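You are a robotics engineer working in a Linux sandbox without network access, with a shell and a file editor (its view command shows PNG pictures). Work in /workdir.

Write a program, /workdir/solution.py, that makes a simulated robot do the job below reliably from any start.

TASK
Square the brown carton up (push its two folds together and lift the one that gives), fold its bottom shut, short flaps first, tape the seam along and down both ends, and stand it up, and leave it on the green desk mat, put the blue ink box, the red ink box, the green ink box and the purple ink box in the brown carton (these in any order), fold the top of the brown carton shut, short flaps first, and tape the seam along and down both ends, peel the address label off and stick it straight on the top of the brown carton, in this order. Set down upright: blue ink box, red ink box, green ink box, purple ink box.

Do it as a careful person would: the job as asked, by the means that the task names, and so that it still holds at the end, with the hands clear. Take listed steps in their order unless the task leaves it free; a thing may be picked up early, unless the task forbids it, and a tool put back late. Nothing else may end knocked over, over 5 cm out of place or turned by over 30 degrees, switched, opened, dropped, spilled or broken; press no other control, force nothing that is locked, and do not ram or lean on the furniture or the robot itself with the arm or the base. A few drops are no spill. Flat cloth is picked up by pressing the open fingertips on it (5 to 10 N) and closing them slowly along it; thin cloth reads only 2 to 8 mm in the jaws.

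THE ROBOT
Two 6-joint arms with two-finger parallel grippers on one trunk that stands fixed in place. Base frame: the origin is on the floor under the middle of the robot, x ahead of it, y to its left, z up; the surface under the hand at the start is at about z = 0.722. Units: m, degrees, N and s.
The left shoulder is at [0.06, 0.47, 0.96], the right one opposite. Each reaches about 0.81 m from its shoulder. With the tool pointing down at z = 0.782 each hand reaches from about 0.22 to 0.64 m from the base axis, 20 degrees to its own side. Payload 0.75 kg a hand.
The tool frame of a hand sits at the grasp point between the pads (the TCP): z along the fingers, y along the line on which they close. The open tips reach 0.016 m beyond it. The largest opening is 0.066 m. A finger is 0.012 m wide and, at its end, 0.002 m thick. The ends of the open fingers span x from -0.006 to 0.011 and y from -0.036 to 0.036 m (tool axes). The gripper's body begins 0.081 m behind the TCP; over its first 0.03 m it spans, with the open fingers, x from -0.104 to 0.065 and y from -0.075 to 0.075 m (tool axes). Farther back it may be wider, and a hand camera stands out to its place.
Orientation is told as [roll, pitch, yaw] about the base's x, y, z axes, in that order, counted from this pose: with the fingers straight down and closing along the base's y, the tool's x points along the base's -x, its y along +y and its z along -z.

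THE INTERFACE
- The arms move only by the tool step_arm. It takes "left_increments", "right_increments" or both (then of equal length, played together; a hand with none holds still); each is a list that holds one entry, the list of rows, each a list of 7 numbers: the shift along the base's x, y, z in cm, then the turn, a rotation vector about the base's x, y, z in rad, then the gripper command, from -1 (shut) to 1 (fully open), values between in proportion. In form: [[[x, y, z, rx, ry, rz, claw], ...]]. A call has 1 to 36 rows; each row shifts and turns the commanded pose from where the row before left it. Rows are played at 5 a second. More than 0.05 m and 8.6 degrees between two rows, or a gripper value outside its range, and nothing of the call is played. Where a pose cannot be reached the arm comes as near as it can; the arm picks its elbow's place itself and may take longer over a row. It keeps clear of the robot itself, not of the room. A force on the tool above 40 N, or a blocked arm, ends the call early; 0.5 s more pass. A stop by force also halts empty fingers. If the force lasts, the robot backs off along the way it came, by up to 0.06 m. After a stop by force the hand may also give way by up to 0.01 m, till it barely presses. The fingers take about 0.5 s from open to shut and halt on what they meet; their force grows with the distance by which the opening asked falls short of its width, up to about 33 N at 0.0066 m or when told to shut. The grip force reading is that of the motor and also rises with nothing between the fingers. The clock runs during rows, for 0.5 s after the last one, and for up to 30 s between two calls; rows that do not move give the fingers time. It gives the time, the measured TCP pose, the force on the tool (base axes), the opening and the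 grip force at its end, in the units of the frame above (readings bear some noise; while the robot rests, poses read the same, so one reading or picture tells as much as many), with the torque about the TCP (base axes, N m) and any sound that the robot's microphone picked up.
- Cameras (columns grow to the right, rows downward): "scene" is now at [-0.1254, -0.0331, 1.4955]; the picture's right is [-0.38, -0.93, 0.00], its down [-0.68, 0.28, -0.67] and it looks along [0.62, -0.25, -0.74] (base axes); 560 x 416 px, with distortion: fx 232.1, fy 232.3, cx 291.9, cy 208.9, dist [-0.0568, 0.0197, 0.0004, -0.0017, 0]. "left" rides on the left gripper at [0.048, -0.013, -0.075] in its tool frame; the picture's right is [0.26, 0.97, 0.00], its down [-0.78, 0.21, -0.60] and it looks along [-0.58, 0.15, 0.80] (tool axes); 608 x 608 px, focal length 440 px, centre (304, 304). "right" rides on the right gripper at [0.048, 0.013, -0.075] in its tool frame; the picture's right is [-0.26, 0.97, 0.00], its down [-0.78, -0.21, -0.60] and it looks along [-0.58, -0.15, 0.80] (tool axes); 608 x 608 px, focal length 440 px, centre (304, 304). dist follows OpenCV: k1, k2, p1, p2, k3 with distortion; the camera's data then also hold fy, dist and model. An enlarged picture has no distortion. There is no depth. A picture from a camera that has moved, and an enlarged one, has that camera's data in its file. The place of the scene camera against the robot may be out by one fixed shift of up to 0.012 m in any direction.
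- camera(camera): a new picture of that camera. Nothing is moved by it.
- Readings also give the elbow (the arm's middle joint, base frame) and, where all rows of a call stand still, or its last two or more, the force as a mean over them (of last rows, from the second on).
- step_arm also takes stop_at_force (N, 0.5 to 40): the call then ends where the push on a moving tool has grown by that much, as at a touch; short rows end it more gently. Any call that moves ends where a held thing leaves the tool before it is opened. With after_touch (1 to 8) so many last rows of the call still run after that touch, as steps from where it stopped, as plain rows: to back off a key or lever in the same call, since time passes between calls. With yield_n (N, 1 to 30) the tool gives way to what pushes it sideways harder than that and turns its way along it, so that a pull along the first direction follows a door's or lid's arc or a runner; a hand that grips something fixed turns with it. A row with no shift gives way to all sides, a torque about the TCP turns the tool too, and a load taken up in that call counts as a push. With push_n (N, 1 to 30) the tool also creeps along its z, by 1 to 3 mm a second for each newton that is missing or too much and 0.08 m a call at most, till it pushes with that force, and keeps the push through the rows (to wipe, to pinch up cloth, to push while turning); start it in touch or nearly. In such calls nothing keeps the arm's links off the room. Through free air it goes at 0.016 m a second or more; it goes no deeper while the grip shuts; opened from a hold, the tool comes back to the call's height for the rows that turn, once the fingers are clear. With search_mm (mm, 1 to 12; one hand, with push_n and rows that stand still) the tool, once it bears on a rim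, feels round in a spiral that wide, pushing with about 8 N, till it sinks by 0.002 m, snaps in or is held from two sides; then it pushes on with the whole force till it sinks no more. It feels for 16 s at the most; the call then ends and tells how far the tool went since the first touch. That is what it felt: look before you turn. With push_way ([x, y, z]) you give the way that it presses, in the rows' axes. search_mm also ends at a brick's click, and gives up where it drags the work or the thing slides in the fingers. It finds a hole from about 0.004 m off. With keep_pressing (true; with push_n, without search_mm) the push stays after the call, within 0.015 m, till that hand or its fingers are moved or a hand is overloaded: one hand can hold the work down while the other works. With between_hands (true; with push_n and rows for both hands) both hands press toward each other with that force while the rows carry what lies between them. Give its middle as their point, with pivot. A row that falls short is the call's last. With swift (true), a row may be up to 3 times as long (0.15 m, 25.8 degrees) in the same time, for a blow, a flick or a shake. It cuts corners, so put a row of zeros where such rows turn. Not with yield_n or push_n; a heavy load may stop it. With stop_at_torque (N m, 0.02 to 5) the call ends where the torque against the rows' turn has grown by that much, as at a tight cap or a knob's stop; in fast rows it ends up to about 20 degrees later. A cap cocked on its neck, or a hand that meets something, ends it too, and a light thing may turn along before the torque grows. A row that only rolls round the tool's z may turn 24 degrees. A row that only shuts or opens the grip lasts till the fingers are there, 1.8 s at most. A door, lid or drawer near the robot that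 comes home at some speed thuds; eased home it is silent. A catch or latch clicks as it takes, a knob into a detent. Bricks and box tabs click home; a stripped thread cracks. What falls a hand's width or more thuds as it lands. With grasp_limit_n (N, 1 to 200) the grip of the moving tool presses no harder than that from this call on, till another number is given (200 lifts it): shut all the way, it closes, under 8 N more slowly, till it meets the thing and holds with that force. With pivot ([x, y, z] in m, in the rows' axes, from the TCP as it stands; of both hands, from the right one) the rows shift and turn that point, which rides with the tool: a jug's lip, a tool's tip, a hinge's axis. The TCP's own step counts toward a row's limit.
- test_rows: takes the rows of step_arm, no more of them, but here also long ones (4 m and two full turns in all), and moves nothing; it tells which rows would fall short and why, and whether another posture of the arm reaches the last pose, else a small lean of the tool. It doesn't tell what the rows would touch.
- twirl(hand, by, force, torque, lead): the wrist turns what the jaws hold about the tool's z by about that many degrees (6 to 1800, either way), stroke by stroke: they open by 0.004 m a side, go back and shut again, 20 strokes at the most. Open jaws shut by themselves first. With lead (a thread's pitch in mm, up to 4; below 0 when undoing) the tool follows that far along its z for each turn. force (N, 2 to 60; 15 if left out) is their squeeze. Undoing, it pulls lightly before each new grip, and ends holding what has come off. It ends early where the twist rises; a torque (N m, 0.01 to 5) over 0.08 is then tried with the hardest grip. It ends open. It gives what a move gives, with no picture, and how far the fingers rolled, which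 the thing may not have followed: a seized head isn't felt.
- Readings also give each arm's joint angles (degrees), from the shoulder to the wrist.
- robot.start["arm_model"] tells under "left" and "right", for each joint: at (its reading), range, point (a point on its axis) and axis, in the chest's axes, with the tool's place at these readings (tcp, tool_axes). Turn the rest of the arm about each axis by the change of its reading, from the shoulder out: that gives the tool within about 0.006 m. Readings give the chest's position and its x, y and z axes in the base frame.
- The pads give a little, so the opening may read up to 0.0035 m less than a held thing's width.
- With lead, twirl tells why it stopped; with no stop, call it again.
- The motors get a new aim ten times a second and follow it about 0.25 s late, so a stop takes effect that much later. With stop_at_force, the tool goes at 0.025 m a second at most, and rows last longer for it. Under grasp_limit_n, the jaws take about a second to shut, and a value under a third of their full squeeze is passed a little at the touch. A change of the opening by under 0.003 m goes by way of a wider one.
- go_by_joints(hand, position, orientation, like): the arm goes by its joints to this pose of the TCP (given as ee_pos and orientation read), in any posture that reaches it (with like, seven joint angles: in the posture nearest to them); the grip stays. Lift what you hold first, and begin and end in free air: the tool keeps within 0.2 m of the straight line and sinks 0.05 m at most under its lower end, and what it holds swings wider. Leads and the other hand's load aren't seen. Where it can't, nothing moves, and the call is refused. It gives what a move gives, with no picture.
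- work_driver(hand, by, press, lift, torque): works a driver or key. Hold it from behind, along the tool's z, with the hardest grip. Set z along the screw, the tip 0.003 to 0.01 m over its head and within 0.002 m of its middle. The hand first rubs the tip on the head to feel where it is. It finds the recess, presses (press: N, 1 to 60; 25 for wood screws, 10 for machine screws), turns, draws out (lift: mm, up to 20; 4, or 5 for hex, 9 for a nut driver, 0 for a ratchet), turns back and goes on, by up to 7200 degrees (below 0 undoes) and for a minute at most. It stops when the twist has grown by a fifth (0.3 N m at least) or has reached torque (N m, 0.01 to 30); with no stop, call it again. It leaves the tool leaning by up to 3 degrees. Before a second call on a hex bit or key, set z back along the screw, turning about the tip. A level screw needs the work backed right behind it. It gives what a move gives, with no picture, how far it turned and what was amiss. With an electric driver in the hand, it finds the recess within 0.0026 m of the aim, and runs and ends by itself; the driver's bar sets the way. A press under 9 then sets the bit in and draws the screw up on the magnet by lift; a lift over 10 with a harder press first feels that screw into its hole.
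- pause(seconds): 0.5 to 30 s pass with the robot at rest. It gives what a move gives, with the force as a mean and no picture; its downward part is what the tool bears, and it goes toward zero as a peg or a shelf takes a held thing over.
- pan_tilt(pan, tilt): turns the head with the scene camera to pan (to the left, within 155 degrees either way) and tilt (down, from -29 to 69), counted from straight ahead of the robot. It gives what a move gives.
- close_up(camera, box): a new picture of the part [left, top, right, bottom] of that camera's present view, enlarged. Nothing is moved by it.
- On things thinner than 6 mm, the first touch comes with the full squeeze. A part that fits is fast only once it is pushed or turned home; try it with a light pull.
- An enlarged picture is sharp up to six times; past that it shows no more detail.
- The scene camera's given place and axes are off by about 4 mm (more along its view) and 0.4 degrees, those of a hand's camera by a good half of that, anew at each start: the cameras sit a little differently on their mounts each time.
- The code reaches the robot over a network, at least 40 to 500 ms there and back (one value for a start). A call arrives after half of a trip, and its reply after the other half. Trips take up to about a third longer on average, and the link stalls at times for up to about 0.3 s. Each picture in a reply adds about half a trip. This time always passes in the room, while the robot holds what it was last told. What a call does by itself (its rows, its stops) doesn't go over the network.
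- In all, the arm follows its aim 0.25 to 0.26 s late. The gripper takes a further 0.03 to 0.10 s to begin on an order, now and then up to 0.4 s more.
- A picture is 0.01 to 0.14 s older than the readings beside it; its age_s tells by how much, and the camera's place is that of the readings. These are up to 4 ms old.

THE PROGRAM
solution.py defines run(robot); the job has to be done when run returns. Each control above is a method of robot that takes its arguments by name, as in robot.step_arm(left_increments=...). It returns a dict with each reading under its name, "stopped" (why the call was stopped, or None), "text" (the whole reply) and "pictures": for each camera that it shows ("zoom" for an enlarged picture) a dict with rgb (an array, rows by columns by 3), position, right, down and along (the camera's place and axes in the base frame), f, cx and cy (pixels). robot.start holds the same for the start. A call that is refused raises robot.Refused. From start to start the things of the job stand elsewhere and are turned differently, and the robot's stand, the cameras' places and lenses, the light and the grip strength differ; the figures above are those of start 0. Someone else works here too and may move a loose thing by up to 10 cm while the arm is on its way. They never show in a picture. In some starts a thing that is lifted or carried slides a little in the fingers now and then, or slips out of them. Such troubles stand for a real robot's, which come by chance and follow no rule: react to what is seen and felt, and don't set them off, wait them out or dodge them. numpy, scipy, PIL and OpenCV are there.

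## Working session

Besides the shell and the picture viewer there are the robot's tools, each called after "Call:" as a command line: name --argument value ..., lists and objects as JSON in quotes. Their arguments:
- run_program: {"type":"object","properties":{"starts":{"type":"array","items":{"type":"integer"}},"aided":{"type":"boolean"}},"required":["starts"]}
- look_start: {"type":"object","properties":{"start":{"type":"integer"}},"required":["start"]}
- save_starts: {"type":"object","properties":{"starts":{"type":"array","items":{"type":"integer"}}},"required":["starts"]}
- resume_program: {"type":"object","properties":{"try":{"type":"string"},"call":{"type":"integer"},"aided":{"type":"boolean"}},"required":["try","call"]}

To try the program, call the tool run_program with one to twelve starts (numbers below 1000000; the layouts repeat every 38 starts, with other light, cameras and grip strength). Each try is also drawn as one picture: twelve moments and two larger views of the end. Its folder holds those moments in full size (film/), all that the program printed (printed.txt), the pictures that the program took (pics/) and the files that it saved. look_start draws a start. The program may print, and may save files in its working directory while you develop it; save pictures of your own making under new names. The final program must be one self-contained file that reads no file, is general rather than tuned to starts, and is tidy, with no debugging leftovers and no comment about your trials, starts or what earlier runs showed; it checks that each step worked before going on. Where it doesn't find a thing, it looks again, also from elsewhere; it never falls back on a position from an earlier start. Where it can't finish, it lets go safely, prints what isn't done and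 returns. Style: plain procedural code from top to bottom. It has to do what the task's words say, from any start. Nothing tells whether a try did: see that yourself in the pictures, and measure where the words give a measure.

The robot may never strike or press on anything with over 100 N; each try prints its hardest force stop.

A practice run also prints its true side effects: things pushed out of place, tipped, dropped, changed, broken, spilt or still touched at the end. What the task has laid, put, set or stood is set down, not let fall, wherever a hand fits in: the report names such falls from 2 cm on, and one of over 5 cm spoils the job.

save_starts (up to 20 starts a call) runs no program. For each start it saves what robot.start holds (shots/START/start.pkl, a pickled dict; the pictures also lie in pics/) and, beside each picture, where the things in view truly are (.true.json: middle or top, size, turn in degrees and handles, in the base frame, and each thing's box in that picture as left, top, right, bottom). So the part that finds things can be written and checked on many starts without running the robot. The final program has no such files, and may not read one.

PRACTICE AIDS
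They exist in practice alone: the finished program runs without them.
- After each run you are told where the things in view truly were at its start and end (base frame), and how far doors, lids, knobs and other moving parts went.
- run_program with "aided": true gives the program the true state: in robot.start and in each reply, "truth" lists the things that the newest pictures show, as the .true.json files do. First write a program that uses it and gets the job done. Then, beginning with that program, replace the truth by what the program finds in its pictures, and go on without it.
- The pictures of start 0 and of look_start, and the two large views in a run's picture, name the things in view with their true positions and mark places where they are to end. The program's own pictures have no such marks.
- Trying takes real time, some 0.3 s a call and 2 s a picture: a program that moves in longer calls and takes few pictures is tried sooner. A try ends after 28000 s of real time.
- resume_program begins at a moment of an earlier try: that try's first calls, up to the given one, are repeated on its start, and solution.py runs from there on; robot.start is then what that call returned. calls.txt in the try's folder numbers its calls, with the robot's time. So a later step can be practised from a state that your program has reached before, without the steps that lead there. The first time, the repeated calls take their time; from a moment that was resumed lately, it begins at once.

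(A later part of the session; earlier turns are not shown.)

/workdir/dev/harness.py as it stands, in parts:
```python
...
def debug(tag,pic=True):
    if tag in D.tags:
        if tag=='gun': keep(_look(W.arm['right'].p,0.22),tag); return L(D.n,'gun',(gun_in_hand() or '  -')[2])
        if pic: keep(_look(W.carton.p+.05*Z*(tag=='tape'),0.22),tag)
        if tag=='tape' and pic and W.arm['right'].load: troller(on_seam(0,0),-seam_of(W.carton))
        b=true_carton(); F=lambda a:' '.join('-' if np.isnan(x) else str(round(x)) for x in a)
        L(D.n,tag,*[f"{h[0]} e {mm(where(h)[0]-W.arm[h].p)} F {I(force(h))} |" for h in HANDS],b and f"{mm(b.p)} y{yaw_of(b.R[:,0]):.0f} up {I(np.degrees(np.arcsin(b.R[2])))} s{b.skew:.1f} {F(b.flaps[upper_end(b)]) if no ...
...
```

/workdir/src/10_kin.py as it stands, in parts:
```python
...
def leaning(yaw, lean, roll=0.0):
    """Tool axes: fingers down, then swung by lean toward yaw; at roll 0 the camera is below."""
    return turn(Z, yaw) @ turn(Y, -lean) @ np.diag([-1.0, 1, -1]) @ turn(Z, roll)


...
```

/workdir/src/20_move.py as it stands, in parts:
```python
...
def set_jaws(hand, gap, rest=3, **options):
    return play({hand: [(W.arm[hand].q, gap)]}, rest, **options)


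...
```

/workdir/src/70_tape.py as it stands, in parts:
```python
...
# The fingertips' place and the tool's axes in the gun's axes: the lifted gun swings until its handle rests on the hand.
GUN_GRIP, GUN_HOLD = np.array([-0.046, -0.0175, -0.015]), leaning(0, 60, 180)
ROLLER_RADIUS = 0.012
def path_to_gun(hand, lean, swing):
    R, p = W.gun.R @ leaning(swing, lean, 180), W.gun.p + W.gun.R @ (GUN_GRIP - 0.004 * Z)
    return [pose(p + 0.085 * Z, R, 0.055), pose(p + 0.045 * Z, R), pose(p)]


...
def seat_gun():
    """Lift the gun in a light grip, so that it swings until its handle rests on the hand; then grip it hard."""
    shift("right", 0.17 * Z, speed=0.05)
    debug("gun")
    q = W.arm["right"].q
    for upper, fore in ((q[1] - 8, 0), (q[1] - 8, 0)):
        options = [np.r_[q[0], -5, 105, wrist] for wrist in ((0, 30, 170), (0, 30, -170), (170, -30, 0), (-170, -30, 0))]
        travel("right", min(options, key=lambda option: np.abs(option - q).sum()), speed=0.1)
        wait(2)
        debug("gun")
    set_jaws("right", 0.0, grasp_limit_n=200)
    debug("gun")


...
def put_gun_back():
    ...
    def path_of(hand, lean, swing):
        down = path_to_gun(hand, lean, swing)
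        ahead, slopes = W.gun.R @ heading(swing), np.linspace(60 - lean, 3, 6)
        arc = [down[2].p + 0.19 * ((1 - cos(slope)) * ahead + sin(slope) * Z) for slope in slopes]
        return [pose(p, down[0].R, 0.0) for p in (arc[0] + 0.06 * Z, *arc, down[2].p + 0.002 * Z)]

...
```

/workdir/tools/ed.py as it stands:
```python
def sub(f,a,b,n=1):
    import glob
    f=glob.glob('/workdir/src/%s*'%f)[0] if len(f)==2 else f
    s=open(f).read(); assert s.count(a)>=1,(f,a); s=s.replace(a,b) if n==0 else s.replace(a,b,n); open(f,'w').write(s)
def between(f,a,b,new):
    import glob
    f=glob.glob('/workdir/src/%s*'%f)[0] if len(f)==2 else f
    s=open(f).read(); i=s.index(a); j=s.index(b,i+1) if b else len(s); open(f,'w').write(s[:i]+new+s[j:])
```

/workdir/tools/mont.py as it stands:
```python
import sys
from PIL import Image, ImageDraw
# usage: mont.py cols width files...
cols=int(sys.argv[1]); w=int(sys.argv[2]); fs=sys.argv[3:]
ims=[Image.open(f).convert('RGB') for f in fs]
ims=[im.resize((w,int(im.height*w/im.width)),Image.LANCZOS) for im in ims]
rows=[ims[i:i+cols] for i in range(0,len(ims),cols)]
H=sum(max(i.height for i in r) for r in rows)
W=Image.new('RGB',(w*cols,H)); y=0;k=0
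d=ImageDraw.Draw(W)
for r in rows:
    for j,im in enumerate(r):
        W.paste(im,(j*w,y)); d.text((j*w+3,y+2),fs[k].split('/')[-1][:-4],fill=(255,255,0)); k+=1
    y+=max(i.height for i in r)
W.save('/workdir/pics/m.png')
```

```bash
cd /workdir && cat src/50_inks.py src/60_carton.py src/65_flaps.py
```

```text
# ---------------------------------------------------------------- the ink boxes

INK_GRIP = INK[2] / 2 - 0.017  # The fingertips hold a box this far above its middle.
INK_LEANS = (0, 15, -15, 30, -30, 42)


def ink_grips(hand, leans):
    """Ways to hold an ink box: the quarter turns from its x axis, the lean and the opening."""
    return {hand: [(quarters, lean, gap) for gap in (OPEN, 0.055) for lean in leans for quarters in range(4)]}


def path_to_ink(name):
    def path_of(hand, quarters, lean, gap):
        ink = W.inks[name]
        R, p = leaning(yaw_of(ink.R[:, 0]) + 90 * quarters, lean), ink.p + INK_GRIP * Z
        return [pose(p + 0.07 * Z, R, gap), pose(p + 0.03 * Z, R), pose(p)]

    return path_of


def can_take_ink(hand, name, leans=INK_LEANS):
    ways = choose(path_to_ink(name), ink_grips(hand, leans), [name], move_inks=False)
    return ways[hand].room if ways else 0.0


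def could_take_ink(hand, name, leans, place, yaw):
    """The room that the hand would have to take the ink box if it stood there."""
    load, W.arm[hand].load = W.arm[hand].load, None
    know_ink(name, Record(p=place, R=turn(Z, yaw)))
    room = can_take_ink(hand, name, leans)
    W.arm[hand].load = load
    del W.inks[name], W.blocks[name]
    return room


def holds_ink(hand):
    return 0.036 < jaw_gap(hand) < 0.05


def take_ink(hand, name, leans=INK_LEANS):
    for _ in range(3):
        above, near, down = get_ready("take the %s ink box" % name, path_to_ink(name), ink_grips(hand, leans),
                                      lambda: see_ink(name, W.inks[name].p, hand=hand), [name], move_inks=False)[hand]
        move(hand, near)
        settle(hand)
        if move(hand, down, speed=0.05):
            set_jaws(hand, 0.0, grasp_limit_n=20)
            if holds_ink(hand):
                p, R = where(hand)
                ink = W.inks.pop(name)
                centre = (ink.p - p) @ R * [1, 0, 1]
                balls = np.column_stack([centre + (CORNER_SIGNS * (INK / 2 - 0.008)) @ ink.R.T @ R, np.full(8, 0.011)])
                W.arm[hand].load = Record(mass=0.08, centre=centre, balls=balls, contact=centre)
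                del W.blocks[name]
                return shift(hand, 0.07 * Z)
            set_jaws(hand, above.gap)
        move(hand, above)
    raise Stuck("the %s ink box cannot be gripped" % name)


def set_ink_down(hand, name, places):
    """Stand the held ink box at one of these places (its middle and the tool's yaw); False if it is lost."""
    arm = W.arm[hand]
    held, centre = turn(Z, 90 - yaw_of(arm.R[:, 1])) @ arm.R, arm.load.centre

    def path_of(hand, place, yaw, height):
        R = turn(Z, yaw) @ held
        p = place - R @ centre
        return [pose(p + height * Z, R, INK[0]), pose(p + 0.012 * Z), pose(p, gap=0.052)]

    ways = None
    for first in range(0, len(places), 24):
        more = choose(path_of, {hand: places[first:first + 24]}, ["desk"], move_inks=False)
        if more and (ways is None or more[hand].room > ways[hand].room):
            ways = more
        if ways and ways[hand].room > 0.6:
            break
    if ways is None:
        raise Stuck("there is no room to set the %s ink box down" % name)
    place, yaw, _ = ways[hand].choice
    above, near, down = path_of(hand, *ways[hand].choice)
    if holds_ink(hand) and go_to_start(ways):
        settle(hand)
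        if move(hand, near, speed=0.06):
            move(hand, pose(down.p - 0.001 * Z), speed=0.02, rest=1)
    kept, arm.load = holds_ink(hand), None
    set_jaws(hand, down.gap, grasp_limit_n=200)
    move(hand, pose(at_height(arm.p, max(arm.p[2], above.p[2]))), speed=0.06)
    know_ink(name, Record(p=place, R=turn(Z, yaw)))
    return kept


def free_places(room):
    """Places on the desk for the middle of an ink box, with that much room round it."""
    places = [np.array([x, y, 0]) for x in np.arange(max(W.desk_front + 0.035, 0.26), W.mat[0] + 0.12, 0.011)
              for y in np.arange(W.desk_left - 0.035, W.mat[1] - 0.2, -0.015)]
    places = [at_height(p, ground_at(p) + INK[2] / 2) for p in places]
    return [p for p in places if gap_to_blocks(np.array([[*p, 0], [*(p + 0.04 * Z), 0]]), obstacles("desk")) > room]


def bring_ink(name, taker, leans=INK_LEANS):
    """Move an ink box, with either hand, until the taker can take it with one of these leans."""
    def unhandy(p):
        beyond = {hand: max(dist(p[:2], SHOULDER[hand][:2]) - 0.54, 0) for hand in HANDS}
        room = gap_to_blocks(np.array([[*p, 0], [*(p + 0.11 * Z), 0.02]]), obstacles("desk"))
        return 2 * beyond[taker] + 0.3 * beyond[giver] + 5 * max(beyond[giver] - far, 0) - min(room, 0.1)

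    for _ in range(4):
        if can_take_ink(taker, name, leans) > 0.3:
            return
        giver = taker if can_take_ink(taker, name) > 0.3 else other(taker)
        take_ink(giver, name, (30, -30, 15, -15, 42, 0))
        far = 0.03 + 0.2 * np.linalg.norm(W.arm[giver].R[:2, 2])
        spots = [(p, yaw) for p in sorted(free_places(0.04), key=unhandy)[:60:2] for yaw in (0, 30, 60)]
        for wanted in (leans, INK_LEANS):
            good = list(islice((spot for spot in spots if could_take_ink(taker, name, wanted, *spot) > 0.7), 12))
            if good:
                break
        set_ink_down(giver, name, [(p, yaw + 90 * i, 0.085) for p, yaw in good + spots for i in range(4)])
        see_ink(name, W.inks[name].p, hand=giver)


def put_aside(name, keep_clear):
    """Move an ink box out of the way, after those that hem it in."""
    apart = {n: dist(W.inks[n].p, W.inks[name].p) for n in W.inks if n not in W.packed}
    near = [n for n in sorted(apart, key=apart.get) if apart[n] < 0.13]
    while name in near:
        first = next((n for hand in HANDS for n in near if can_take_ink(hand, n) > 0.3), name)
        near.remove(first)
        bring_ink(first, "left")
        take_ink("left", first)
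        places = free_places(0.03)
        places.sort(key=lambda p: 0.05 * p[0] - p[1] - 3 * min(gap_between(np.array([[*p, 0.03]]), keep_clear), 0.01))
        set_ink_down("left", first, [(p, yaw, 0.085) for p in places for yaw in (0, 180, -20, 160, -45, 135, -90, 90)])
        see_ink(first, W.inks[first].p, hand="left")


def make_room(balls, margin, except_for=()):
    """Put aside the ink boxes that are within margin of these balls; tells whether there were any."""
    moved_any = False
    for name in INKS:
        if name in W.inks and name not in (*W.packed, *except_for) and gap_to_blocks(balls, W.blocks[name]) < margin:
            put_aside(name, balls)
            moved_any = True
    return moved_any


def footprint(*cartons):
    """Points, at the height of the ink boxes, that lie under these cartons."""
    shares = np.array(grid(np.linspace(-1, 1, 7), np.linspace(-1, 1, 3), (0,), 0))[:, :3]
    points = np.vstack([b.centre + (shares * b.half) @ b.axes.T for carton in cartons for b in panels(carton)])
    return np.column_stack([points[:, :2], np.full(len(points), MAT_Z + 0.03), np.zeros(len(points))])
# ---------------------------------------------------------------- squaring and turning the carton

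def best_pushes(goal):
    """Straight pushes on the flat carton's rim (place, way, length), those first that bring it nearest to goal."""
    middle, aim = (c.p + 0.07 * c.R[:, 0] for c in (W.carton, goal))
    yaw = yaw_of(W.carton.R[:, 0])
    rim, along = (points @ turn(Z, yaw).T for points in outline(rectangle([0.345, 0.25]), 0.03))
    fixed, pushes = obstacles("desk", *CARTON), []
    room_now = gap_to_blocks(np.column_stack([at_height(middle, 0.74) + rim, np.zeros(len(rim))]), fixed)
    for point, way, slant in [(*place, slant) for place in zip(rim, along) for slant in (-30, -15, 0, 15, 30)]:
        way, centre, spin = turn(Z, 90 + slant) @ way, at_height(middle, 0.74), 0.0
        for length in np.arange(0.015, 0.1, 0.015):
            lever = turn(Z, spin) @ point
            turned = 0.015 * np.cross(lever, way)[2] / (0.13 ** 2 + lever @ lever)
            centre, spin = centre + 0.015 * way - turned * np.cross(Z, lever), spin + np.degrees(turned)
            points = np.column_stack([centre + rim @ turn(Z, spin).T, np.zeros(len(rim))])
            if abs(slant - spin) > 35 or gap_to_blocks(points, fixed) < min(0.02, room_now):
                break
            off = np.hypot(dist(centre[:2], aim[:2]), 0.0028 * wrap(yaw + spin - yaw_of(goal.R[:, 0])))
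            pushes.append((off, at_height(middle + point, MAT_Z), way, length))
    now = np.hypot(dist(middle[:2], aim[:2]), 0.0028 * wrap(yaw - yaw_of(goal.R[:, 0])))
    return [push[1:] for push in sorted(pushes, key=lambda push: push[0]) if push[0] < now - 0.003]


def push_flat_carton(goal):
    """Slide the flat carton toward that place with a fingertip; False if no hand can."""
    def path_of(hand, point, way, length, lean, swing):
        R, start = leaning(yaw_of(way) + swing, lean), point - 0.018 * way
        return [pose(start + 0.07 * Z, R, 0.0), pose(start + 0.012 * Z), pose(point + (length - 0.005) * way + 0.003 * Z)]

    stances = ((0, 0), (0, 180), (20, 0), (25, 70), (25, -70), (38, 90), (38, -90))
    choices = [(*push, *stance) for push in best_pushes(goal)[:80] for stance in stances]
    options = [choose(path_of, {hand: choices}, ["desk", *CARTON], move_inks=False) for hand in HANDS]
    if not any(options):
        return False
    ways = max(filter(None, options), key=lambda ways: max(way.score for way in ways.values()))
    (hand, way), = ways.items()
    above, down, end = path_of(hand, *way.choice)
    before = W.carton
    go_to_start(ways)
    see_carton()
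    if dist(W.carton.p, before.p) < 0.008 and move(hand, down):
        move(hand, pose(end.p + feel_ground(hand)[hand] * Z), speed=0.05)
        shift(hand, 0.07 * Z - 0.015 * way.choice[1])
        see_carton()
    return True


def right_fold(skew):
    along = W.carton.R[:, 0]
    return at_height(W.carton.p, MAT_Z + 0.002) + 0.102 * along + 0.14 * (cos(skew) * along + sin(skew) * Z)


def path_to_folds(hand, lean, roll, swing):
    """The right jaws stand a little open: the lower fingertip pushes the fold, the upper one holds it down later."""
    out = W.carton.R[:, 0] * (1 if hand == "right" else -1)
    R, gap = leaning(yaw_of(-out) + swing, lean, roll), 0.013 / sin(lean) * (hand == "right")
    tips = [right_fold(skew) for skew in range(2, 136, 19)] if gap else [at_height(W.carton.p, MAT_Z) + 0.102 * out]
    beside = at_height(tips[0], MAT_Z) + 0.018 * out
    beside += 0.012 * out * (ground_at(beside, 0.006) != ground_at(beside, -0.006))
    return [pose(tip - to_lower_tip(R, gap), R, gap) for tip in (beside + 0.07 * Z, beside + 0.01 * Z, *tips)]


SQUEEZES = {"left": [(lean, roll, swing) for lean, swing in ((45, 0), (41, 0), (49, 0), (49, 12)) for roll in (-90, 90)],
            "right": [(lean, roll, swing) for swing in (0, -15, -28) for lean in (30, 25, 36) for roll in (90, -90)]}


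def squeeze_open(higher):
    """Push the flat carton's two folds together, lift the right one and bend the walls past square."""
    def squeeze(skew, push):
        way = unit(right_fold(skew) - stop)
        left.push, right.push = push * (way @ along) * along - 2 * Z, -1.15 * push * way
        went = move_both({"left": [pose(stop)], "right": [pose(right_fold(skew) + to_tool + trim * Z)]}, 0.04, rest=2 * (skew < 10))
        debug("arc", False)
        return went

    paths = get_ready("square the carton", path_to_folds, SQUEEZES, see_carton, ["desk"], CARTON)
    left, right, along = W.arm["left"], W.arm["right"], W.carton.R[:, 0]
    move_both({hand: paths[hand][:2] for hand in HANDS})
    high, trim = feel_ground(*HANDS), higher - 0.001
    stop, to_tool = paths["left"][2].p + high["left"] * Z, high["right"] * Z - to_lower_tip(right.R, right.gap)
    for _ in range(4):  # The fold only gives if it is pushed just between its two layers.
        relax(*HANDS)
        move_both({"left": [pose(stop - 0.008 * along)],
                   "right": [pose(right_fold(2) + to_tool + trim * Z + 0.01 * along)]}, 0.03, rest=1)
        squeeze(2, 1)
        squeeze(2, 8)
        error = (where("right")[0] - to_tool - right_fold(2))[2] - higher
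        if abs(error) < 0.0008:
            break
        trim -= 0.8 * error
    gave = all(squeeze(*step) for step in ((2, 13), (5, 17), (12, 18), (20, 18), (28, 16), (38, 12)))
    if not gave or dist(where("left")[0], where("right")[0] - to_tool) > 0.333:
        squeeze(20, 6)
        squeeze(3, 6)
        relax(*HANDS)
        move_both({hand: paths[hand][1::-1] for hand in HANDS}, 0.05)
        return
    for step in ((55, 7), (75, 5), (90, 4)):
        squeeze(*step)
    to_tool = at_height(to_tool, high["right"] - 0.005)
    for skew in (90, 100, 110, 120, 130, 120, 105, 95):
        right.push = -6 * sin(skew) ** 3 * Z - 2 * sin(skew) ** 4 * along
        move("right", pose(right_fold(skew) + to_tool), speed=0.05)
        debug("over", False)
        if skew == 90:
            relax("left")
            move("left", pose(stop - 0.03 * along + 0.03 * Z), pose(stop - 0.12 * along + 0.16 * Z))
        if skew == 130:
            wait(8)
    relax("right")
    move("right", pose(right_fold(85) + to_tool + 0.005 * Z), pose(right_fold(65) + to_tool + 0.04 * Z), speed=0.03)


def square_up():
    lying = turn(Z, -92) @ turn(X, -90)
    goal = resting(W.carton, [max(min(W.spot[0], W.mat[0] - 0.04), W.desk_front + 0.11),
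                              max(W.spot[1] - 0.07, W.mat[1] + 0.06)], lying)
    for higher in (0, -0.0013, 0.0013, 0, -0.0026, 0.0026):
        make_room(footprint(W.carton), 0.025)
        make_room(np.array([[*W.spot, 0.17]]), 0.0)
        for _ in range(10):
            ways = choose(path_to_folds, SQUEEZES, ["desk"], CARTON)
            if ways and min(way.room for way in ways.values()) > 0.4 and W.carton.p[0] < 0.49:
                break
            make_room(footprint(goal, resting(goal, (goal.p + W.carton.p) / 2, W.carton.R)), 0.05)
            if not push_flat_carton(goal):
                break
        squeeze_open(higher)
        see_carton(others=[Record(**{**vars(W.carton), "skew": 80.0})])
        if W.carton.skew > 30:
            return
    raise Stuck("the carton does not open")


def seam_of(carton):
    """The way along the carton's seam from its left end to its right one."""
    return carton.R[:, 0] * np.sign(carton.R[:, 0] @ heading(-60))


def carry(place, yaw, tumble=0):
    """Clamp the carton between both hands and set it down there, its seam along yaw, its near side rolled up by tumble."""
    def turning(share):
        seam = seam_of(W.carton)
        return turn(Z, share * wrap(yaw - yaw_of(seam))) @ turn(-seam, share * tumble)

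    def path_of(hand, lean, side, offset):
        carton, seam = W.carton, seam_of(W.carton)
        end = seam if hand == "right" else -seam
        middle = np.mean([wall.centre for wall in panels(carton)[:4]], 0)
        out = turn(-seam, side - tumble / 2) @ Z
        R, reach = frame(-sin(lean) * end - cos(lean) * out, x=-out), (OUTSIDE[0] / 2 + 0.001) * end + offset * out
        last = resting(carton, place, turning(1) @ carton.R).p
        top = MAT_Z + 0.175 if tumble else middle[2] + 0.02
        stations = [(at_height(middle + t * (last - middle), top), turning(t)) for t in np.linspace(0, 1, 7)]
        return ([pose(middle + reach + 0.05 * end + 0.03 * Z, R, OPEN), pose(middle + reach + 0.025 * end, R),
                 pose(middle + reach)]
                + [pose(p + spin @ reach, spin @ R) for p, spin in stations + [(last, turning(1))]]
                + [pose(last + turning(1) @ (reach + 0.03 * end))])

    goal = resting(W.carton, place, turning(1) @ W.carton.R)
    goal.skew = 90.0
    make_room(footprint(goal, resting(goal, (place + W.carton.p) / 2, turning(0.5) @ W.carton.R)), 0.05)
    sides = (0, -10, 10, -20) if tumble else (0, -20, 20, -40, -55)
    choices = [(lean, side, offset) for side in sides for lean in (56, 49, 63, 70) for offset in (0.012, 0.024)]
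    paths = get_ready("turn the carton", path_of, dict.fromkeys(HANDS, choices), see_carton, ignore=CARTON)
    goal = resting(goal, place, turning(1) @ W.carton.R)
    move_both({hand: paths[hand][1:2] for hand in HANDS})
    settle(*HANDS)
    move_both({hand: paths[hand][2:3] for hand in HANDS}, speed=0.04)
    for i, share in enumerate([0, *np.linspace(0, 1, 7), 1], 2):
        squeeze = 8 * turning(share) @ seam_of(W.carton)
        W.arm["left"].push, W.arm["right"].push = squeeze, -squeeze
        move_both({hand: paths[hand][i:i + 1] for hand in HANDS}, speed=0.05, rest=3 * (i == 2))
        if i in (2, 6, 9, 10): debug("carry")
    relax(*HANDS)
    move_both({hand: paths[hand][-1:] for hand in HANDS}, speed=0.03)
    know_carton(goal)
    see_carton(others=[resting(goal, place, goal.R @ turn(X, way)) for way in (-90, 90) if tumble])


def stand_carton(end_up, place):
    """Roll the carton over, a quarter turn at a time, until that end is up."""
    for _ in range(5):
        if not is_lying(W.carton) and upper_end(W.carton) == end_up:
            return
        if abs(yaw_of(seam_of(W.carton)) + 88) > 14:
            carry(W.spot, -85)
        points = W.carton.R[:, 2] * (1 if end_up == TOP else -1)
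        carry(place if is_lying(W.carton) else W.spot, -85, -90 if points[0] > 0.3 else 90)
    raise Stuck("the carton does not stand")
# ---------------------------------------------------------------- the flaps

def flap_angles(sides):
    return W.carton.flaps[upper_end(W.carton), list(sides)]


def bend_flaps(sides, goal, seconds):
    """With a fingertip on each, bend two opposite flaps to that angle (outward if negative) and hold them there."""
    way, depth = np.sign(goal), 0.0275 if goal > 100 else 0.0145

    def side_of(hand):
        by_nearness = sorted(sides, key=lambda side: hinge_of(W.carton, TOP, side)[0][1])
        return by_nearness[hand == "left"]

    def on_flap(hand, angle, lean, swing, roll):
        hinge, out, up = hinge_of(W.carton, upper_end(W.carton), side_of(hand))
        along = np.cross(out, up)
        lean = min(lean, np.interp(angle, [0, 90, 135, 165], [50, 35, 20, 12]))
        touch = turn(along, way * max(way * angle, 24 - way * lean))  # At first the finger's slope meets the flap's edge.
        p = hinge + FLAP * turn(along, angle) @ up + touch @ ((CARD_THICKNESS / 2 + 0.0037 * way) * out - depth * up)
        return pose(p, frame(sin(swing) * along - cos(swing) * turn(along, -lean) @ up, y=roll * out), 0.0)

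    def path_of(hand, *choice):
        start = flap_angles([side_of(hand)])[0]
        count = int(abs(goal - flap_angles(sides).mean()) / 9) + 2
        path = [on_flap(hand, angle, *choice) for angle in (start - 16 * way, *np.linspace(start, goal, count))]
        beside = path[0].p + 0.02 * (start * way < -20) * hinge_of(W.carton, TOP, side_of(hand))[1]
        return [pose(beside + 0.06 * Z, path[0].R, 0.0), pose(beside, path[0].R)] + path[1:]

    leans = (50, 35, 22, 12) if way > 0 else (0, -15, 15)
    choices = [(lean, swing, roll) for lean in leans for swing in (0, 20, -20, 35, -35, 48, -48) for roll in (1, -1)]
    paths = get_ready("bend the flaps", path_of, dict.fromkeys(HANDS, choices), see_carton, ["walls", SHORT], [sides])
    move_both({hand: paths[hand][:1] for hand in HANDS})
    settle(*HANDS)
    move_both({hand: paths[hand][1:3] for hand in HANDS}, speed=0.06)
    for i in range(3, len(paths["left"])):
        if not move_both({hand: paths[hand][i:i + 1] for hand in HANDS}, speed=0.04):
            break
        if i % 3 == 0: debug("flaps", False)
        for hand in HANDS:
            lean_in(hand, 14 if sides == LONG else 8)
    move_both({hand: [pose()] for hand in HANDS})
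    wait(seconds)
    debug("flaps")
    relax(*HANDS)
    back = int((i - 2) * 0.55 * goal / (goal - flap_angles(sides).mean()))
    move_both({hand: paths[hand][i:i - back - 1:-1] for hand in HANDS}, speed=0.05)
    move_both({hand: [away(hand, 0.02 * way * hinge_of(W.carton, TOP, side_of(hand))[1] + 0.08 * Z)] for hand in HANDS})
    W.carton.flaps[upper_end(W.carton), list(sides)] = 0.55 * goal
    know_carton(W.carton)
    see_carton(sides)


def fold_flaps(sides, goal, enough):
    """Bend two flaps over until they stay at that angle at least."""
    for seconds in (15, 30, 30):
        bend_flaps(sides, goal, seconds)
        if (flap_angles(sides) / enough).min() >= 1:
            return
    raise Stuck("the carton's flaps spring back")
```

```bash
cd /workdir && cat tools/ed.py tools/lg.sh /tmp/t2.py; ls runs | tail -5; bash tools/lg.sh 060 | head -60
```

```text
def sub(f,a,b,n=1):
    import glob
    f=glob.glob('/workdir/src/%s*'%f)[0] if len(f)==2 else f
    s=open(f).read(); assert s.count(a)>=1,(f,a); s=s.replace(a,b) if n==0 else s.replace(a,b,n); open(f,'w').write(s)
def between(f,a,b,new):
    import glob
    f=glob.glob('/workdir/src/%s*'%f)[0] if len(f)==2 else f
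    s=open(f).read(); i=s.index(a); j=s.index(b,i+1) if b else len(s); open(f,'w').write(s[:i]+new+s[j:])
#!/bin/bash
# lg.sh run_start [from-mark] [width]
f=$(ls -d /workdir/runs/$1* | tail -1)/log.txt
if [ -n "$2" ]; then sed -n "/== mark $2/,\$p" $f; else cat $f; fi | cut -c1-${3:-170}
import sys; sys.path.insert(0,'/workdir/dev')
from off import *
import harness as H
class Stop(Exception): pass
def fake(task,path_of,choices,look_again,touching=(),ignore=(),move_inks=True):
    t=time.time(); r=choose(path_of,choices,touching,ignore,move_inks)
    print('  ',task,r and ' '.join(f"{h[0]}({H._fmt(w.choice)}) r{w.room:.2f} {I(w.steps[0][0])} > {I(w.steps[-1][0])}" for h,w in r.items()),'%.1fs'%(time.time()-t))
    if r is None or min(w.room for w in r.values())<.6: why(path_of,choices,touching,ignore)
    for h,w in (r or {}).items():
        W.arm[h].q,W.arm[h].gap=w.steps[-1]
        if task=='tape the seam': a=path_of(h,*w.choice)[10]; W.arm[h].q=posture_near(h,a.p,a.R,W.arm[h].q)
    raise Stop
H.get_ready=fake
def T(f):
    try: f()
    except Stop: pass
for s in (0,8,21,34):
    load(f'057_start{s}','survey')
    for n in INKS: W.blocks.pop(n)
    W.inks={}; W.yaw+=float(sys.argv[1]); print(s,W.mat,W.spot,W.yaw)
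    T(take_gun); W.blocks.pop('gun')
    balls = np.array([(*(ROLL + 0.027 * heading(yaw)), 0.033) for yaw in range(0, 360, 60)]+ [(0.115, -0.033, 0, 0.036), (-0.09, -0.017, 0, 0.02), (-0.14, -0.017, 0, 0.02)])
    balls[:, :3] = (balls[:, :3] - GUN_GRIP) @ GUN_HOLD
    W.arm["right"].load = Record(mass=0.4, centre=(0.03 * X - GUN_GRIP) @ GUN_HOLD, balls=balls,contact=(ROLLER - GUN_GRIP) @ GUN_HOLD)
    for end in (0,1):
        f=np.zeros((2,4))+90*end; f[end]=90
        know_carton(resting(Record(skew=90.,flaps=f),W.spot,turn(Z,W.yaw)@turn(X,180*(1-end))))
        relax(*HANDS); T(hold_flaps_shut); T(lay_tape); W.arm['right'].push=-Z; T(hold_carton_down)
057_start34
057_start8
058_start8
059_start8
060_start8
252 choose hold_flaps_shut l(50,0) r1.00 0s
254 carton 385 -97 -31 err -1 2 -1 y1.4 t0 skew 87/90 flaps 84 46 88 51 / 87 53 87 53 (- - 0 -) q 71 2 2 x1
260 bear 0 0 4
261 tape l e 0 2 1 F -1 1 13 | r e 0 2 7 F 2 1 -2 | 386 -99 848 y-33 up 0 0 -90 s90.1 90 90 90 90
== mark hold call 262 t 595.5
262 choose path_to_gun r(0,0) r1.00 0s
264 red tape gun 438 -514 749 err 0 6 0 y-1 tilt0
270 gun grip -44 -19 -21 b49 tw-1 gap 21.8/13N
273 gun grip -44 -20 -20 b48 tw-0 gap 21.8/13N
276 gun grip -44 -19 -21 b49 tw-0 gap 21.8/13N
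278 gun grip -44 -19 -20 b49 tw0 gap 21.8/28N
== mark gun call 279 t 634.0
279 choose lay_tape r(-5,55) r1.00 0s
   roller -31 43 -56 tilt -5 grip -46 -18 -21 b48 tw-0 gap 21.8/28N
284 tape l e -1 2 0 F -1 1 12 | r e 1 -1 1 F -10 -4 -7 | 386 -99 848 y-33 up 0 0 -90 s90.1 90 90 90 90
287 bear -17 10 0
   roller -1 42 -62 tilt 0 grip -47 -19 -21 b48 tw6 gap 23.4/28N
289 tape l e -1 2 0 F -1 0 12 | r e -7 6 0 F 16 3 -2 | 374 -95 848 y-35 up 0 0 -90 s87.2 90 90 90 90
   roller 1 42 -1 tilt 0 grip -47 -18 -20 b48 tw6 gap 23.4/29N
291 tape l e -1 2 0 F 0 1 13 | r e -8 7 0 F -7 -8 -10 | 372 -95 849 y-36 up 0 0 -90 s87.2 90 90 90 90
295 bear 0 0 -20
   roller 3 49 -8 tilt 6 grip -47 -18 -21 b48 tw-0 gap 21.8/28N
297 tape l e -1 2 0 F -1 0 13 | r e 0 -3 -8 F 12 6 0 | 372 -96 848 y-36 up 0 0 -90 s87.2 90 90 90 90
   roller 6 61 -12 tilt 7 grip -48 -18 -21 b48 tw4 gap 22.4/28N
299 tape l e -1 2 0 F 0 0 13 | r e 12 -18 -11 F 14 5 -1 | 369 -96 848 y-38 up 0 0 -90 s87.2 90 90 90 90
   roller 46 95 0 tilt 6 grip -50 -20 -20 b36 tw6 gap 23.4/28N
301 tape l e -1 2 0 F 0 0 12 | r e 6 -12 -11 F 10 4 -3 | 334 -97 848 y-56 up 0 0 -90 s87.2 90 90 90 90
306 bear 0 0 -20
   roller 89 64 -8 tilt -4 grip -52 -18 -22 b44 tw-0 gap 21.8/28N
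308 tape l e 0 1 -1 F 5 1 2 | r e 0 -2 -8 F 10 8 0 | 313 -45 849 y-56 up 0 0 -90 s87.9 88 53 88 53
   roller 155 67 -9 tilt 19 grip -51 -19 -22 b44 tw-1 gap 21.8/28N
310 tape l e -1 1 -2 F 4 0 1 | r e -1 -4 -11 F -3 -8 -6 | 283 -2 849 y-67 up 1 0 -89 s89.9 87 53 87 53
   roller 210 57 -12 tilt 52 grip -50 -18 -21 b44 tw-0 gap 21.8/28N
312 tape l e -1 1 -1 F 2 0 0 | r e 5 -1 -2 F 3 -12 -2 | 256 42 847 y-87 up 0 -1 -89 s90.5 87 50 87 51
312 choose hold_carton_down l(0.11,70,58) r1.00 0s
317 bear 0 0 -20
322 bear 17 -10 0
   roller 183 50 4 tilt 56 grip -50 -17 -22 b47 tw-1 gap 21.8/27N
324 tape l e 1 9 -27 F 1 2 8 | r e 20 -8 6 F -2 10 -6 | 258 43 848 y-86 up 0 0 -90 s90.5 87 53 - 38
   roller 176 65 -28 tilt 60 grip -51 -17 -22 b41 tw1 gap 21.8/28N
326 tape l e 0 8 -26 F 0 1 7 | r e 24 -7 12 F -2 -1 5 | 258 41 848 y-86 up 0 -1 -89 s90.7 89 75 88 38
   roller 257 50 59 tilt 53 grip -53 -18 -20 b47 tw-1 gap 21.8/27N
328 tape l e -4 7 -31 F 1 1 2 | r e -2 -3 3 F 3 -13 -9 | 255 47 847 y-93 up 0 -1 -89 s90.5 87 46 - 42
== mark strip call 331 t 756.3
331 choose put_gun_back r(0,0) r1.00 0s
336 gun grip -56 -19 -20 b2 tw-0 gap 21.8/28N
339 red tape gun 449 -507 749 err -1 7 0 y-2 tilt0
== mark back call 340 t 787.2
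```

```bash
cd /workdir && PYTHONPATH=tools python3 - <<'E'
from ed import *
sub('70','np.array([-0.046, -0.0175, -0.015]), leaning(0, 60, 180)','np.array([-0.046, -0.018, -0.02]), leaning(0, 48, 180)')
sub('70','(GUN_GRIP - 0.004 * Z)','(GUN_GRIP + 0.001 * Z)')
sub('70','np.linspace(60 - lean, 3, 6)','np.linspace(48 - lean, 3, 6)')
between('70','    debug("gun")\n    q = W.arm','    set_jaws("right", 0.0, grasp_limit_n=200)','')
E
python3 /tmp/t2.py 0 | cut -c1-200
```

```text
0 [ 0.426 -0.188  0.722] [ 0.386 -0.098  0.722] -29.28903794016538
   take the tape gun r(32,0) r1.00 -21 2 147 84 19 69 > -21 24 147 142 29 8 0.0s
   hold the flaps l(50,0) r1.00 -75 29 75 51 47 -71 > -75 34 81 61 40 -85 0.0s
   tape the seam r(-5,55) r1.00 30 12 71 15 60 -40 > 101 23 70 -67 86 24 0.0s
   hold the carton l(0.11,70,58) r1.00 -40 25 82 122 -57 -93 > -48 41 73 116 -47 -88 0.0s
   hold the flaps l(50,0) r1.00 -75 33 81 60 40 -83 > -75 40 84 71 36 -98 0.0s
   tape the seam r(-5,55) r1.00 30 13 84 18 48 -45 > 101 26 80 -69 81 34 0.0s
   hold the carton l(0.11,70,58) r1.00 -40 30 87 115 -52 -81 > -48 48 75 108 -44 -78 0.0s
8 [ 0.373 -0.189  0.722] [ 0.393 -0.099  0.722] -29.922692251221996
   take the tape gun r(0,0) r1.00 -12 13 120 1 47 163 > -12 27 122 1 32 163 0.0s
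   hold the flaps l(50,0) r1.00 -71 28 76 43 46 -68 > -71 33 82 53 39 -81 0.0s
   tape the seam r(-5,55) r1.00 30 12 72 16 56 -36 > 100 24 70 -64 82 28 0.0s
   hold the carton l(0.11,70,58) r1.00 -36 27 79 115 -58 -91 > -44 42 71 110 -48 -88 0.0s
   hold the flaps l(50,0) r1.00 -71 32 82 52 39 -80 > -71 39 85 64 34 -95 0.0s
   tape the seam r(-5,55) r1.00 30 12 85 19 44 -40 > 100 26 79 -66 78 38 0.0s
   hold the carton l(0.11,70,58) r1.00 -36 31 85 109 -54 -80 > -44 48 73 103 -45 -77 0.0s
21 [ 0.419 -0.239  0.722] [ 0.389 -0.099  0.722] -29.574277716454475
   take the tape gun r(22,0) r1.00 -24 14 124 -152 -30 -64 > -24 28 125 -128 -19 -91 0.0s
   hold the flaps l(50,0) r1.00 -72 28 75 44 46 -68 > -72 34 81 54 38 -82 0.0s
   tape the seam r(-5,55) r1.00 32 11 73 13 54 -36 > 102 24 70 -67 81 27 0.0s
   hold the carton l(0.11,70,58) r1.00 -37 26 80 115 -58 -91 > -45 42 71 110 -48 -87 0.0s
   hold the flaps l(50,0) r1.00 -72 33 81 53 39 -80 > -72 40 84 65 34 -95 0.0s
   tape the seam r(-5,55) r1.00 31 12 86 16 42 -41 > 102 26 79 -69 76 38 0.0s
   hold the carton l(0.11,70,58) r1.00 -37 31 85 109 -54 -79 > -45 48 73 103 -46 -76 0.0s
34 [ 0.522 -0.237  0.722] [ 0.442 -0.097  0.722] -33.71516341506801
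   take the tape gun r(22,0) r1.00 -16 25 105 20 33 127 > -16 37 105 30 23 115 0.0s
   hold the flaps l(50,0) r1.00 -65 31 71 38 42 -53 > -65 35 78 50 34 -67 0.0s
   tape the seam r(-5,55) r1.00 29 19 62 11 57 -35 > 94 29 61 -67 80 21 0.0s
   hold the carton l(0.11,70,58) r1.00 -32 40 55 121 -68 -95 > -40 54 47 120 -58 -94 0.0s
   hold the flaps l(50,0) r1.00 -65 35 77 48 34 -65 > -65 42 81 63 29 -82 0.0s
   tape the seam r(-5,55) r1.00 29 18 76 14 45 -39 > 94 31 71 -69 75 32 0.0s
   hold the carton l(0.11,70,58) r1.00 -32 44 62 118 -63 -85 > -40 60 50 115 -55 -86 0.0s
```

Call:
resume_program --try "057_start8" --call 252 --aided true

```text
start 8: the program ran to its end; ended at 768 s after 79 calls; force stops 0; side effects: none; picture: runs/061_start8/film.png
truly, at the start (base frame, m): brown carton middle [0.39, -0.207, 0.724], turned -110.0 degrees; green desk mat top [0.37, -0.19, 0.722], turned -90.0 degrees; blue ink box middle [0.241, 0.088, 0.751], turned 121.0 degrees; brown carton inside top [0.343, -0.19, 0.795], turned -110.0 degrees; red ink box middle [0.291, 0.164, 0.751], turned -69.0 degrees; green ink box middle [0.399, 0.042, 0.751], turned -159.0 degrees; purple ink box middle [0.377, 0.117, 0.751], turned 90.0 degrees; address label middle [0.47, 0.119, 0.795], turned -88.0 degrees; brown carton left wall middle [0.4, -0.178, 0.73], turned to 2.0 degrees (shut 90.0, open 0.0); brown carton left bottom flap middle [0.318, -0.148, 0.73], turned to 0.0 degrees (shut 90.0, open 0.0); brown carton front bottom flap middle [0.304, -0.175, 0.724], turned to 0.0 degrees (shut 90.0, open 0.0); brown carton back wall middle [0.342, -0.338, 0.733], turned to 178.0 degrees (shut 90.0, open 0.0); brown carton back bottom flap middle [0.256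, -0.307, 0.733], turned to 0.0 degrees (shut 90.0, open 0.0); brown carton left top flap middle [0.482, -0.208, 0.73], turned to 0.0 degrees (shut 90.0, open 0.0); brown carton front top flap middle [0.476, -0.238, 0.724], turned to 0.0 degrees (shut 90.0, open 0.0); brown carton back top flap middle [0.427, -0.369, 0.733], turned to 0.0 degrees (shut 90.0, open 0.0)
truly, at the end (base frame, m): brown carton middle [0.283, -0.044, 0.848], turned -4.0 degrees; green desk mat top [0.37, -0.19, 0.722], turned -90.0 degrees; blue ink box middle [0.209, 0.128, 0.751], turned 89.0 degrees; brown carton inside top [0.288, 0.028, 0.897], turned -4.0 degrees; red ink box middle [0.291, 0.164, 0.751], turned -69.0 degrees; green ink box middle [0.34, 0.188, 0.751], turned 0.0 degrees; purple ink box middle [0.377, 0.117, 0.751], turned 90.0 degrees; address label middle [0.47, 0.119, 0.795], turned -88.0 degrees; red tape gun middle [0.446, -0.512, 0.749], turned 7.0 degrees
truly, parts that move: brown carton left wall turns from 90 (shut) to 0 (open) degrees: 2 at the start, 2 to 92.6 on the way, 92.6 at the end; brown carton left bottom flap turns from 90 (shut) to 0 (open) degrees: 0 at the start, 0 to 90 on the way, 89.7 at the end; brown carton front bottom flap turns from 90 (shut) to 0 (open) degrees: 0 at the start, 0 to 90.3 on the way, 89.9 at the end; brown carton back wall turns from 90 (shut) to 0 (open) degrees: 178 at the start, 87.4 to 178 on the way, 87.4 at the end; brown carton back bottom flap turns from 90 (shut) to 0 (open) degrees: 0 at the start, 0 to 90.3 on the way, 89.8 at the end; brown carton left top flap turns from 90 (shut) to 0 (open) degrees: 0 at the start, 0 to 0.4 on the way, 0.4 at the end; brown carton front top flap turns from 90 (shut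) to 0 (open) degrees: 0 at the start, -0.9 to 0.2 on the way, -0.3 at the end; brown carton back top flap turns from 90 (shut) to 0 (open) degrees: 0 at the start, 0 to 2.1 on the way, 2.1 at the end
```

```bash
cd /workdir && bash tools/lg.sh 061
```

```text
252 choose hold_flaps_shut l(50,0) r1.00 0s
254 carton 385 -97 -31 err -1 2 -1 y1.4 t0 skew 87/90 flaps 84 46 88 51 / 87 53 87 53 (- - 0 -) q 71 2 2 x1
258 bear 0 0 3
259 tape l e -1 0 0 F 1 0 16 | r e 0 3 7 F 2 2 -2 | 386 -99 848 y-33 up 0 0 -90 s90.1 90 90 90 90
== mark hold call 260 t 593.0
260 choose path_to_gun r(0,0) r1.00 0s
262 red tape gun 438 -514 749 err 0 6 0 y-1 tilt0
270 gun grip -41 -18 -20 b49 tw-0 gap 21.8/28N
== mark gun call 271 t 618.5
271 choose lay_tape r(-5,55) r1.00 0s
   roller -28 -3 -61 tilt -6 grip -41 -18 -20 b49 tw-0 gap 21.8/28N
276 tape l e -1 1 1 F 1 -1 16 | r e 0 1 -1 F -6 -1 -7 | 386 -99 848 y-33 up 0 0 -90 s90.1 90 90 90 90
279 bear -17 10 0
   roller -11 -3 -66 tilt 0 grip -43 -18 -20 b49 tw6 gap 23.1/28N
281 tape l e -1 1 1 F 0 0 16 | r e 2 -3 1 F 17 0 -4 | 385 -98 848 y-32 up 0 0 -90 s90.1 90 90 90 90
  !! 282 step_arm heard: rip, rip
   roller -7 -3 -6 tilt 0 grip -43 -18 -20 b49 tw6 gap 23.4/28N
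283 tape l e -1 1 2 F 0 0 17 | r e -1 1 -1 F 8 -2 -8 | 382 -96 851 y-32 up 2 0 -88 s90.1 90 90 90 90
  !! 285 step_arm heard: rip
287 bear 0 0 -8
   roller -9 3 3 tilt 7 grip -45 -18 -20 b49 tw0 gap 21.8/27N
289 tape l e -1 1 1 F -1 2 16 | r e 3 -7 -2 F 10 4 2 | 385 -98 848 y-32 up 0 0 -90 s90.1 90 90 90 90
  !! 290 step_arm heard: rip
   roller -10 15 -9 tilt 11 grip -45 -18 -20 b48 tw6 gap 23.4/28N
291 tape l e -1 1 1 F -1 0 17 | r e 16 -22 -11 F 13 3 -2 | 384 -98 849 y-32 up 0 0 -90 s90.1 90 90 90 90
   roller 6 27 -9 tilt 12 grip -46 -21 -19 b45 tw10 gap 25.1/28N
293 tape l e -2 0 3 F -1 2 17 | r e 20 -26 -9 F 15 1 1 | 370 -98 852 y-38 up 2 0 -88 s90.1 90 90 90 90
298 bear 0 0 -15
   roller 88 10 -11 tilt -3 grip -49 -19 -22 b47 tw0 gap 21.8/28N
300 tape l e 0 -1 -3 F 3 0 2 | r e -2 -2 -4 F 4 4 -2 | 303 -39 848 y-35 up 0 0 -90 s90.0 90 90 90 90
   roller 106 17 -9 tilt 26 grip -49 -18 -22 b47 tw4 gap 22.4/28N
302 tape l e 0 -1 -3 F 3 0 2 | r e 17 -15 -10 F 2 -9 -5 | 297 -21 861 y-29 up 9 1 -81 s90.0 90 90 90 90
  !! 303 step_arm heard: snap
   roller 126 0 30 tilt 66 grip -49 -18 -22 b48 tw7 gap 23.4/28N
304 tape l e 0 -2 -3 F 3 0 2 | r e 51 -13 7 F 15 -10 3 | 288 5 868 y-17 up 14 1 -76 s92.6 90 90 90 90
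304 choose hold_carton_down l(0.11,70,58) r1.00 0s
309 bear 0 0 -20
314 bear 17 -10 0
   roller 173 34 2 tilt 57 grip -53 -18 -24 b39 tw-1 gap 21.5/28N
316 tape l e 12 14 -24 F 1 3 10 | r e 23 -6 4 F 0 11 -6 | 286 28 847 y-4 up 0 1 -89 s92.6 90 90 90 90
   roller 168 56 -33 tilt 61 grip -54 -17 -24 b32 tw0 gap 21.5/28N
318 tape l e 12 14 -24 F 1 3 9 | r e 28 -8 8 F 0 -2 3 | 286 28 847 y-4 up 0 1 -89 s92.6 90 90 90 90
   roller 273 88 73 tilt 53 grip -54 -21 -23 b20 tw-1 gap 21.8/28N
320 tape l e 12 14 -24 F 3 3 8 | r e 0 0 2 F 0 3 -8 | 286 27 847 y-4 up 0 1 -89 s92.6 90 90 - 90
== mark strip call 323 t 738.9
323 choose put_gun_back r(0,0) r1.00 0s
327 gun grip -58 -19 -22 b2 tw-0 gap 21.8/28N
330 red tape gun 449 -504 749 err 0 6 0 y-1 tilt0
== mark back call 331 t 767.9
```

```bash
cd /workdir && ls runs/061_start8/*.png | tr '\n' ' '; python3 tools/mont.py 3 520 runs/061_start8/s*_283_*.png runs/061_start8/s*_289_*.png runs/061_start8/s*_293_*.png runs/061_start8/s*_300_*.png runs/061_start8/s*_302_*.png runs/061_start8/s*_320_*.png
```

```text
runs/061_start8/film.png runs/061_start8/s01_254_.png runs/061_start8/s02_259_tape.png runs/061_start8/s03_262_.png runs/061_start8/s04_270_gun.png runs/061_start8/s05_276_tape.png runs/061_start8/s06_281_tape.png runs/061_start8/s07_283_tape.png runs/061_start8/s08_289_tape.png runs/061_start8/s09_291_tape.png runs/061_start8/s10_293_tape.png runs/061_start8/s11_300_tape.png runs/061_start8/s12_302_tape.png runs/061_start8/s13_304_tape.png runs/061_start8/s14_316_tape.png runs/061_start8/s15_318_tape.png runs/061_start8/s16_320_tape.png runs/061_start8/s17_327_gun.png runs/061_start8/s18_330_.png 
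```

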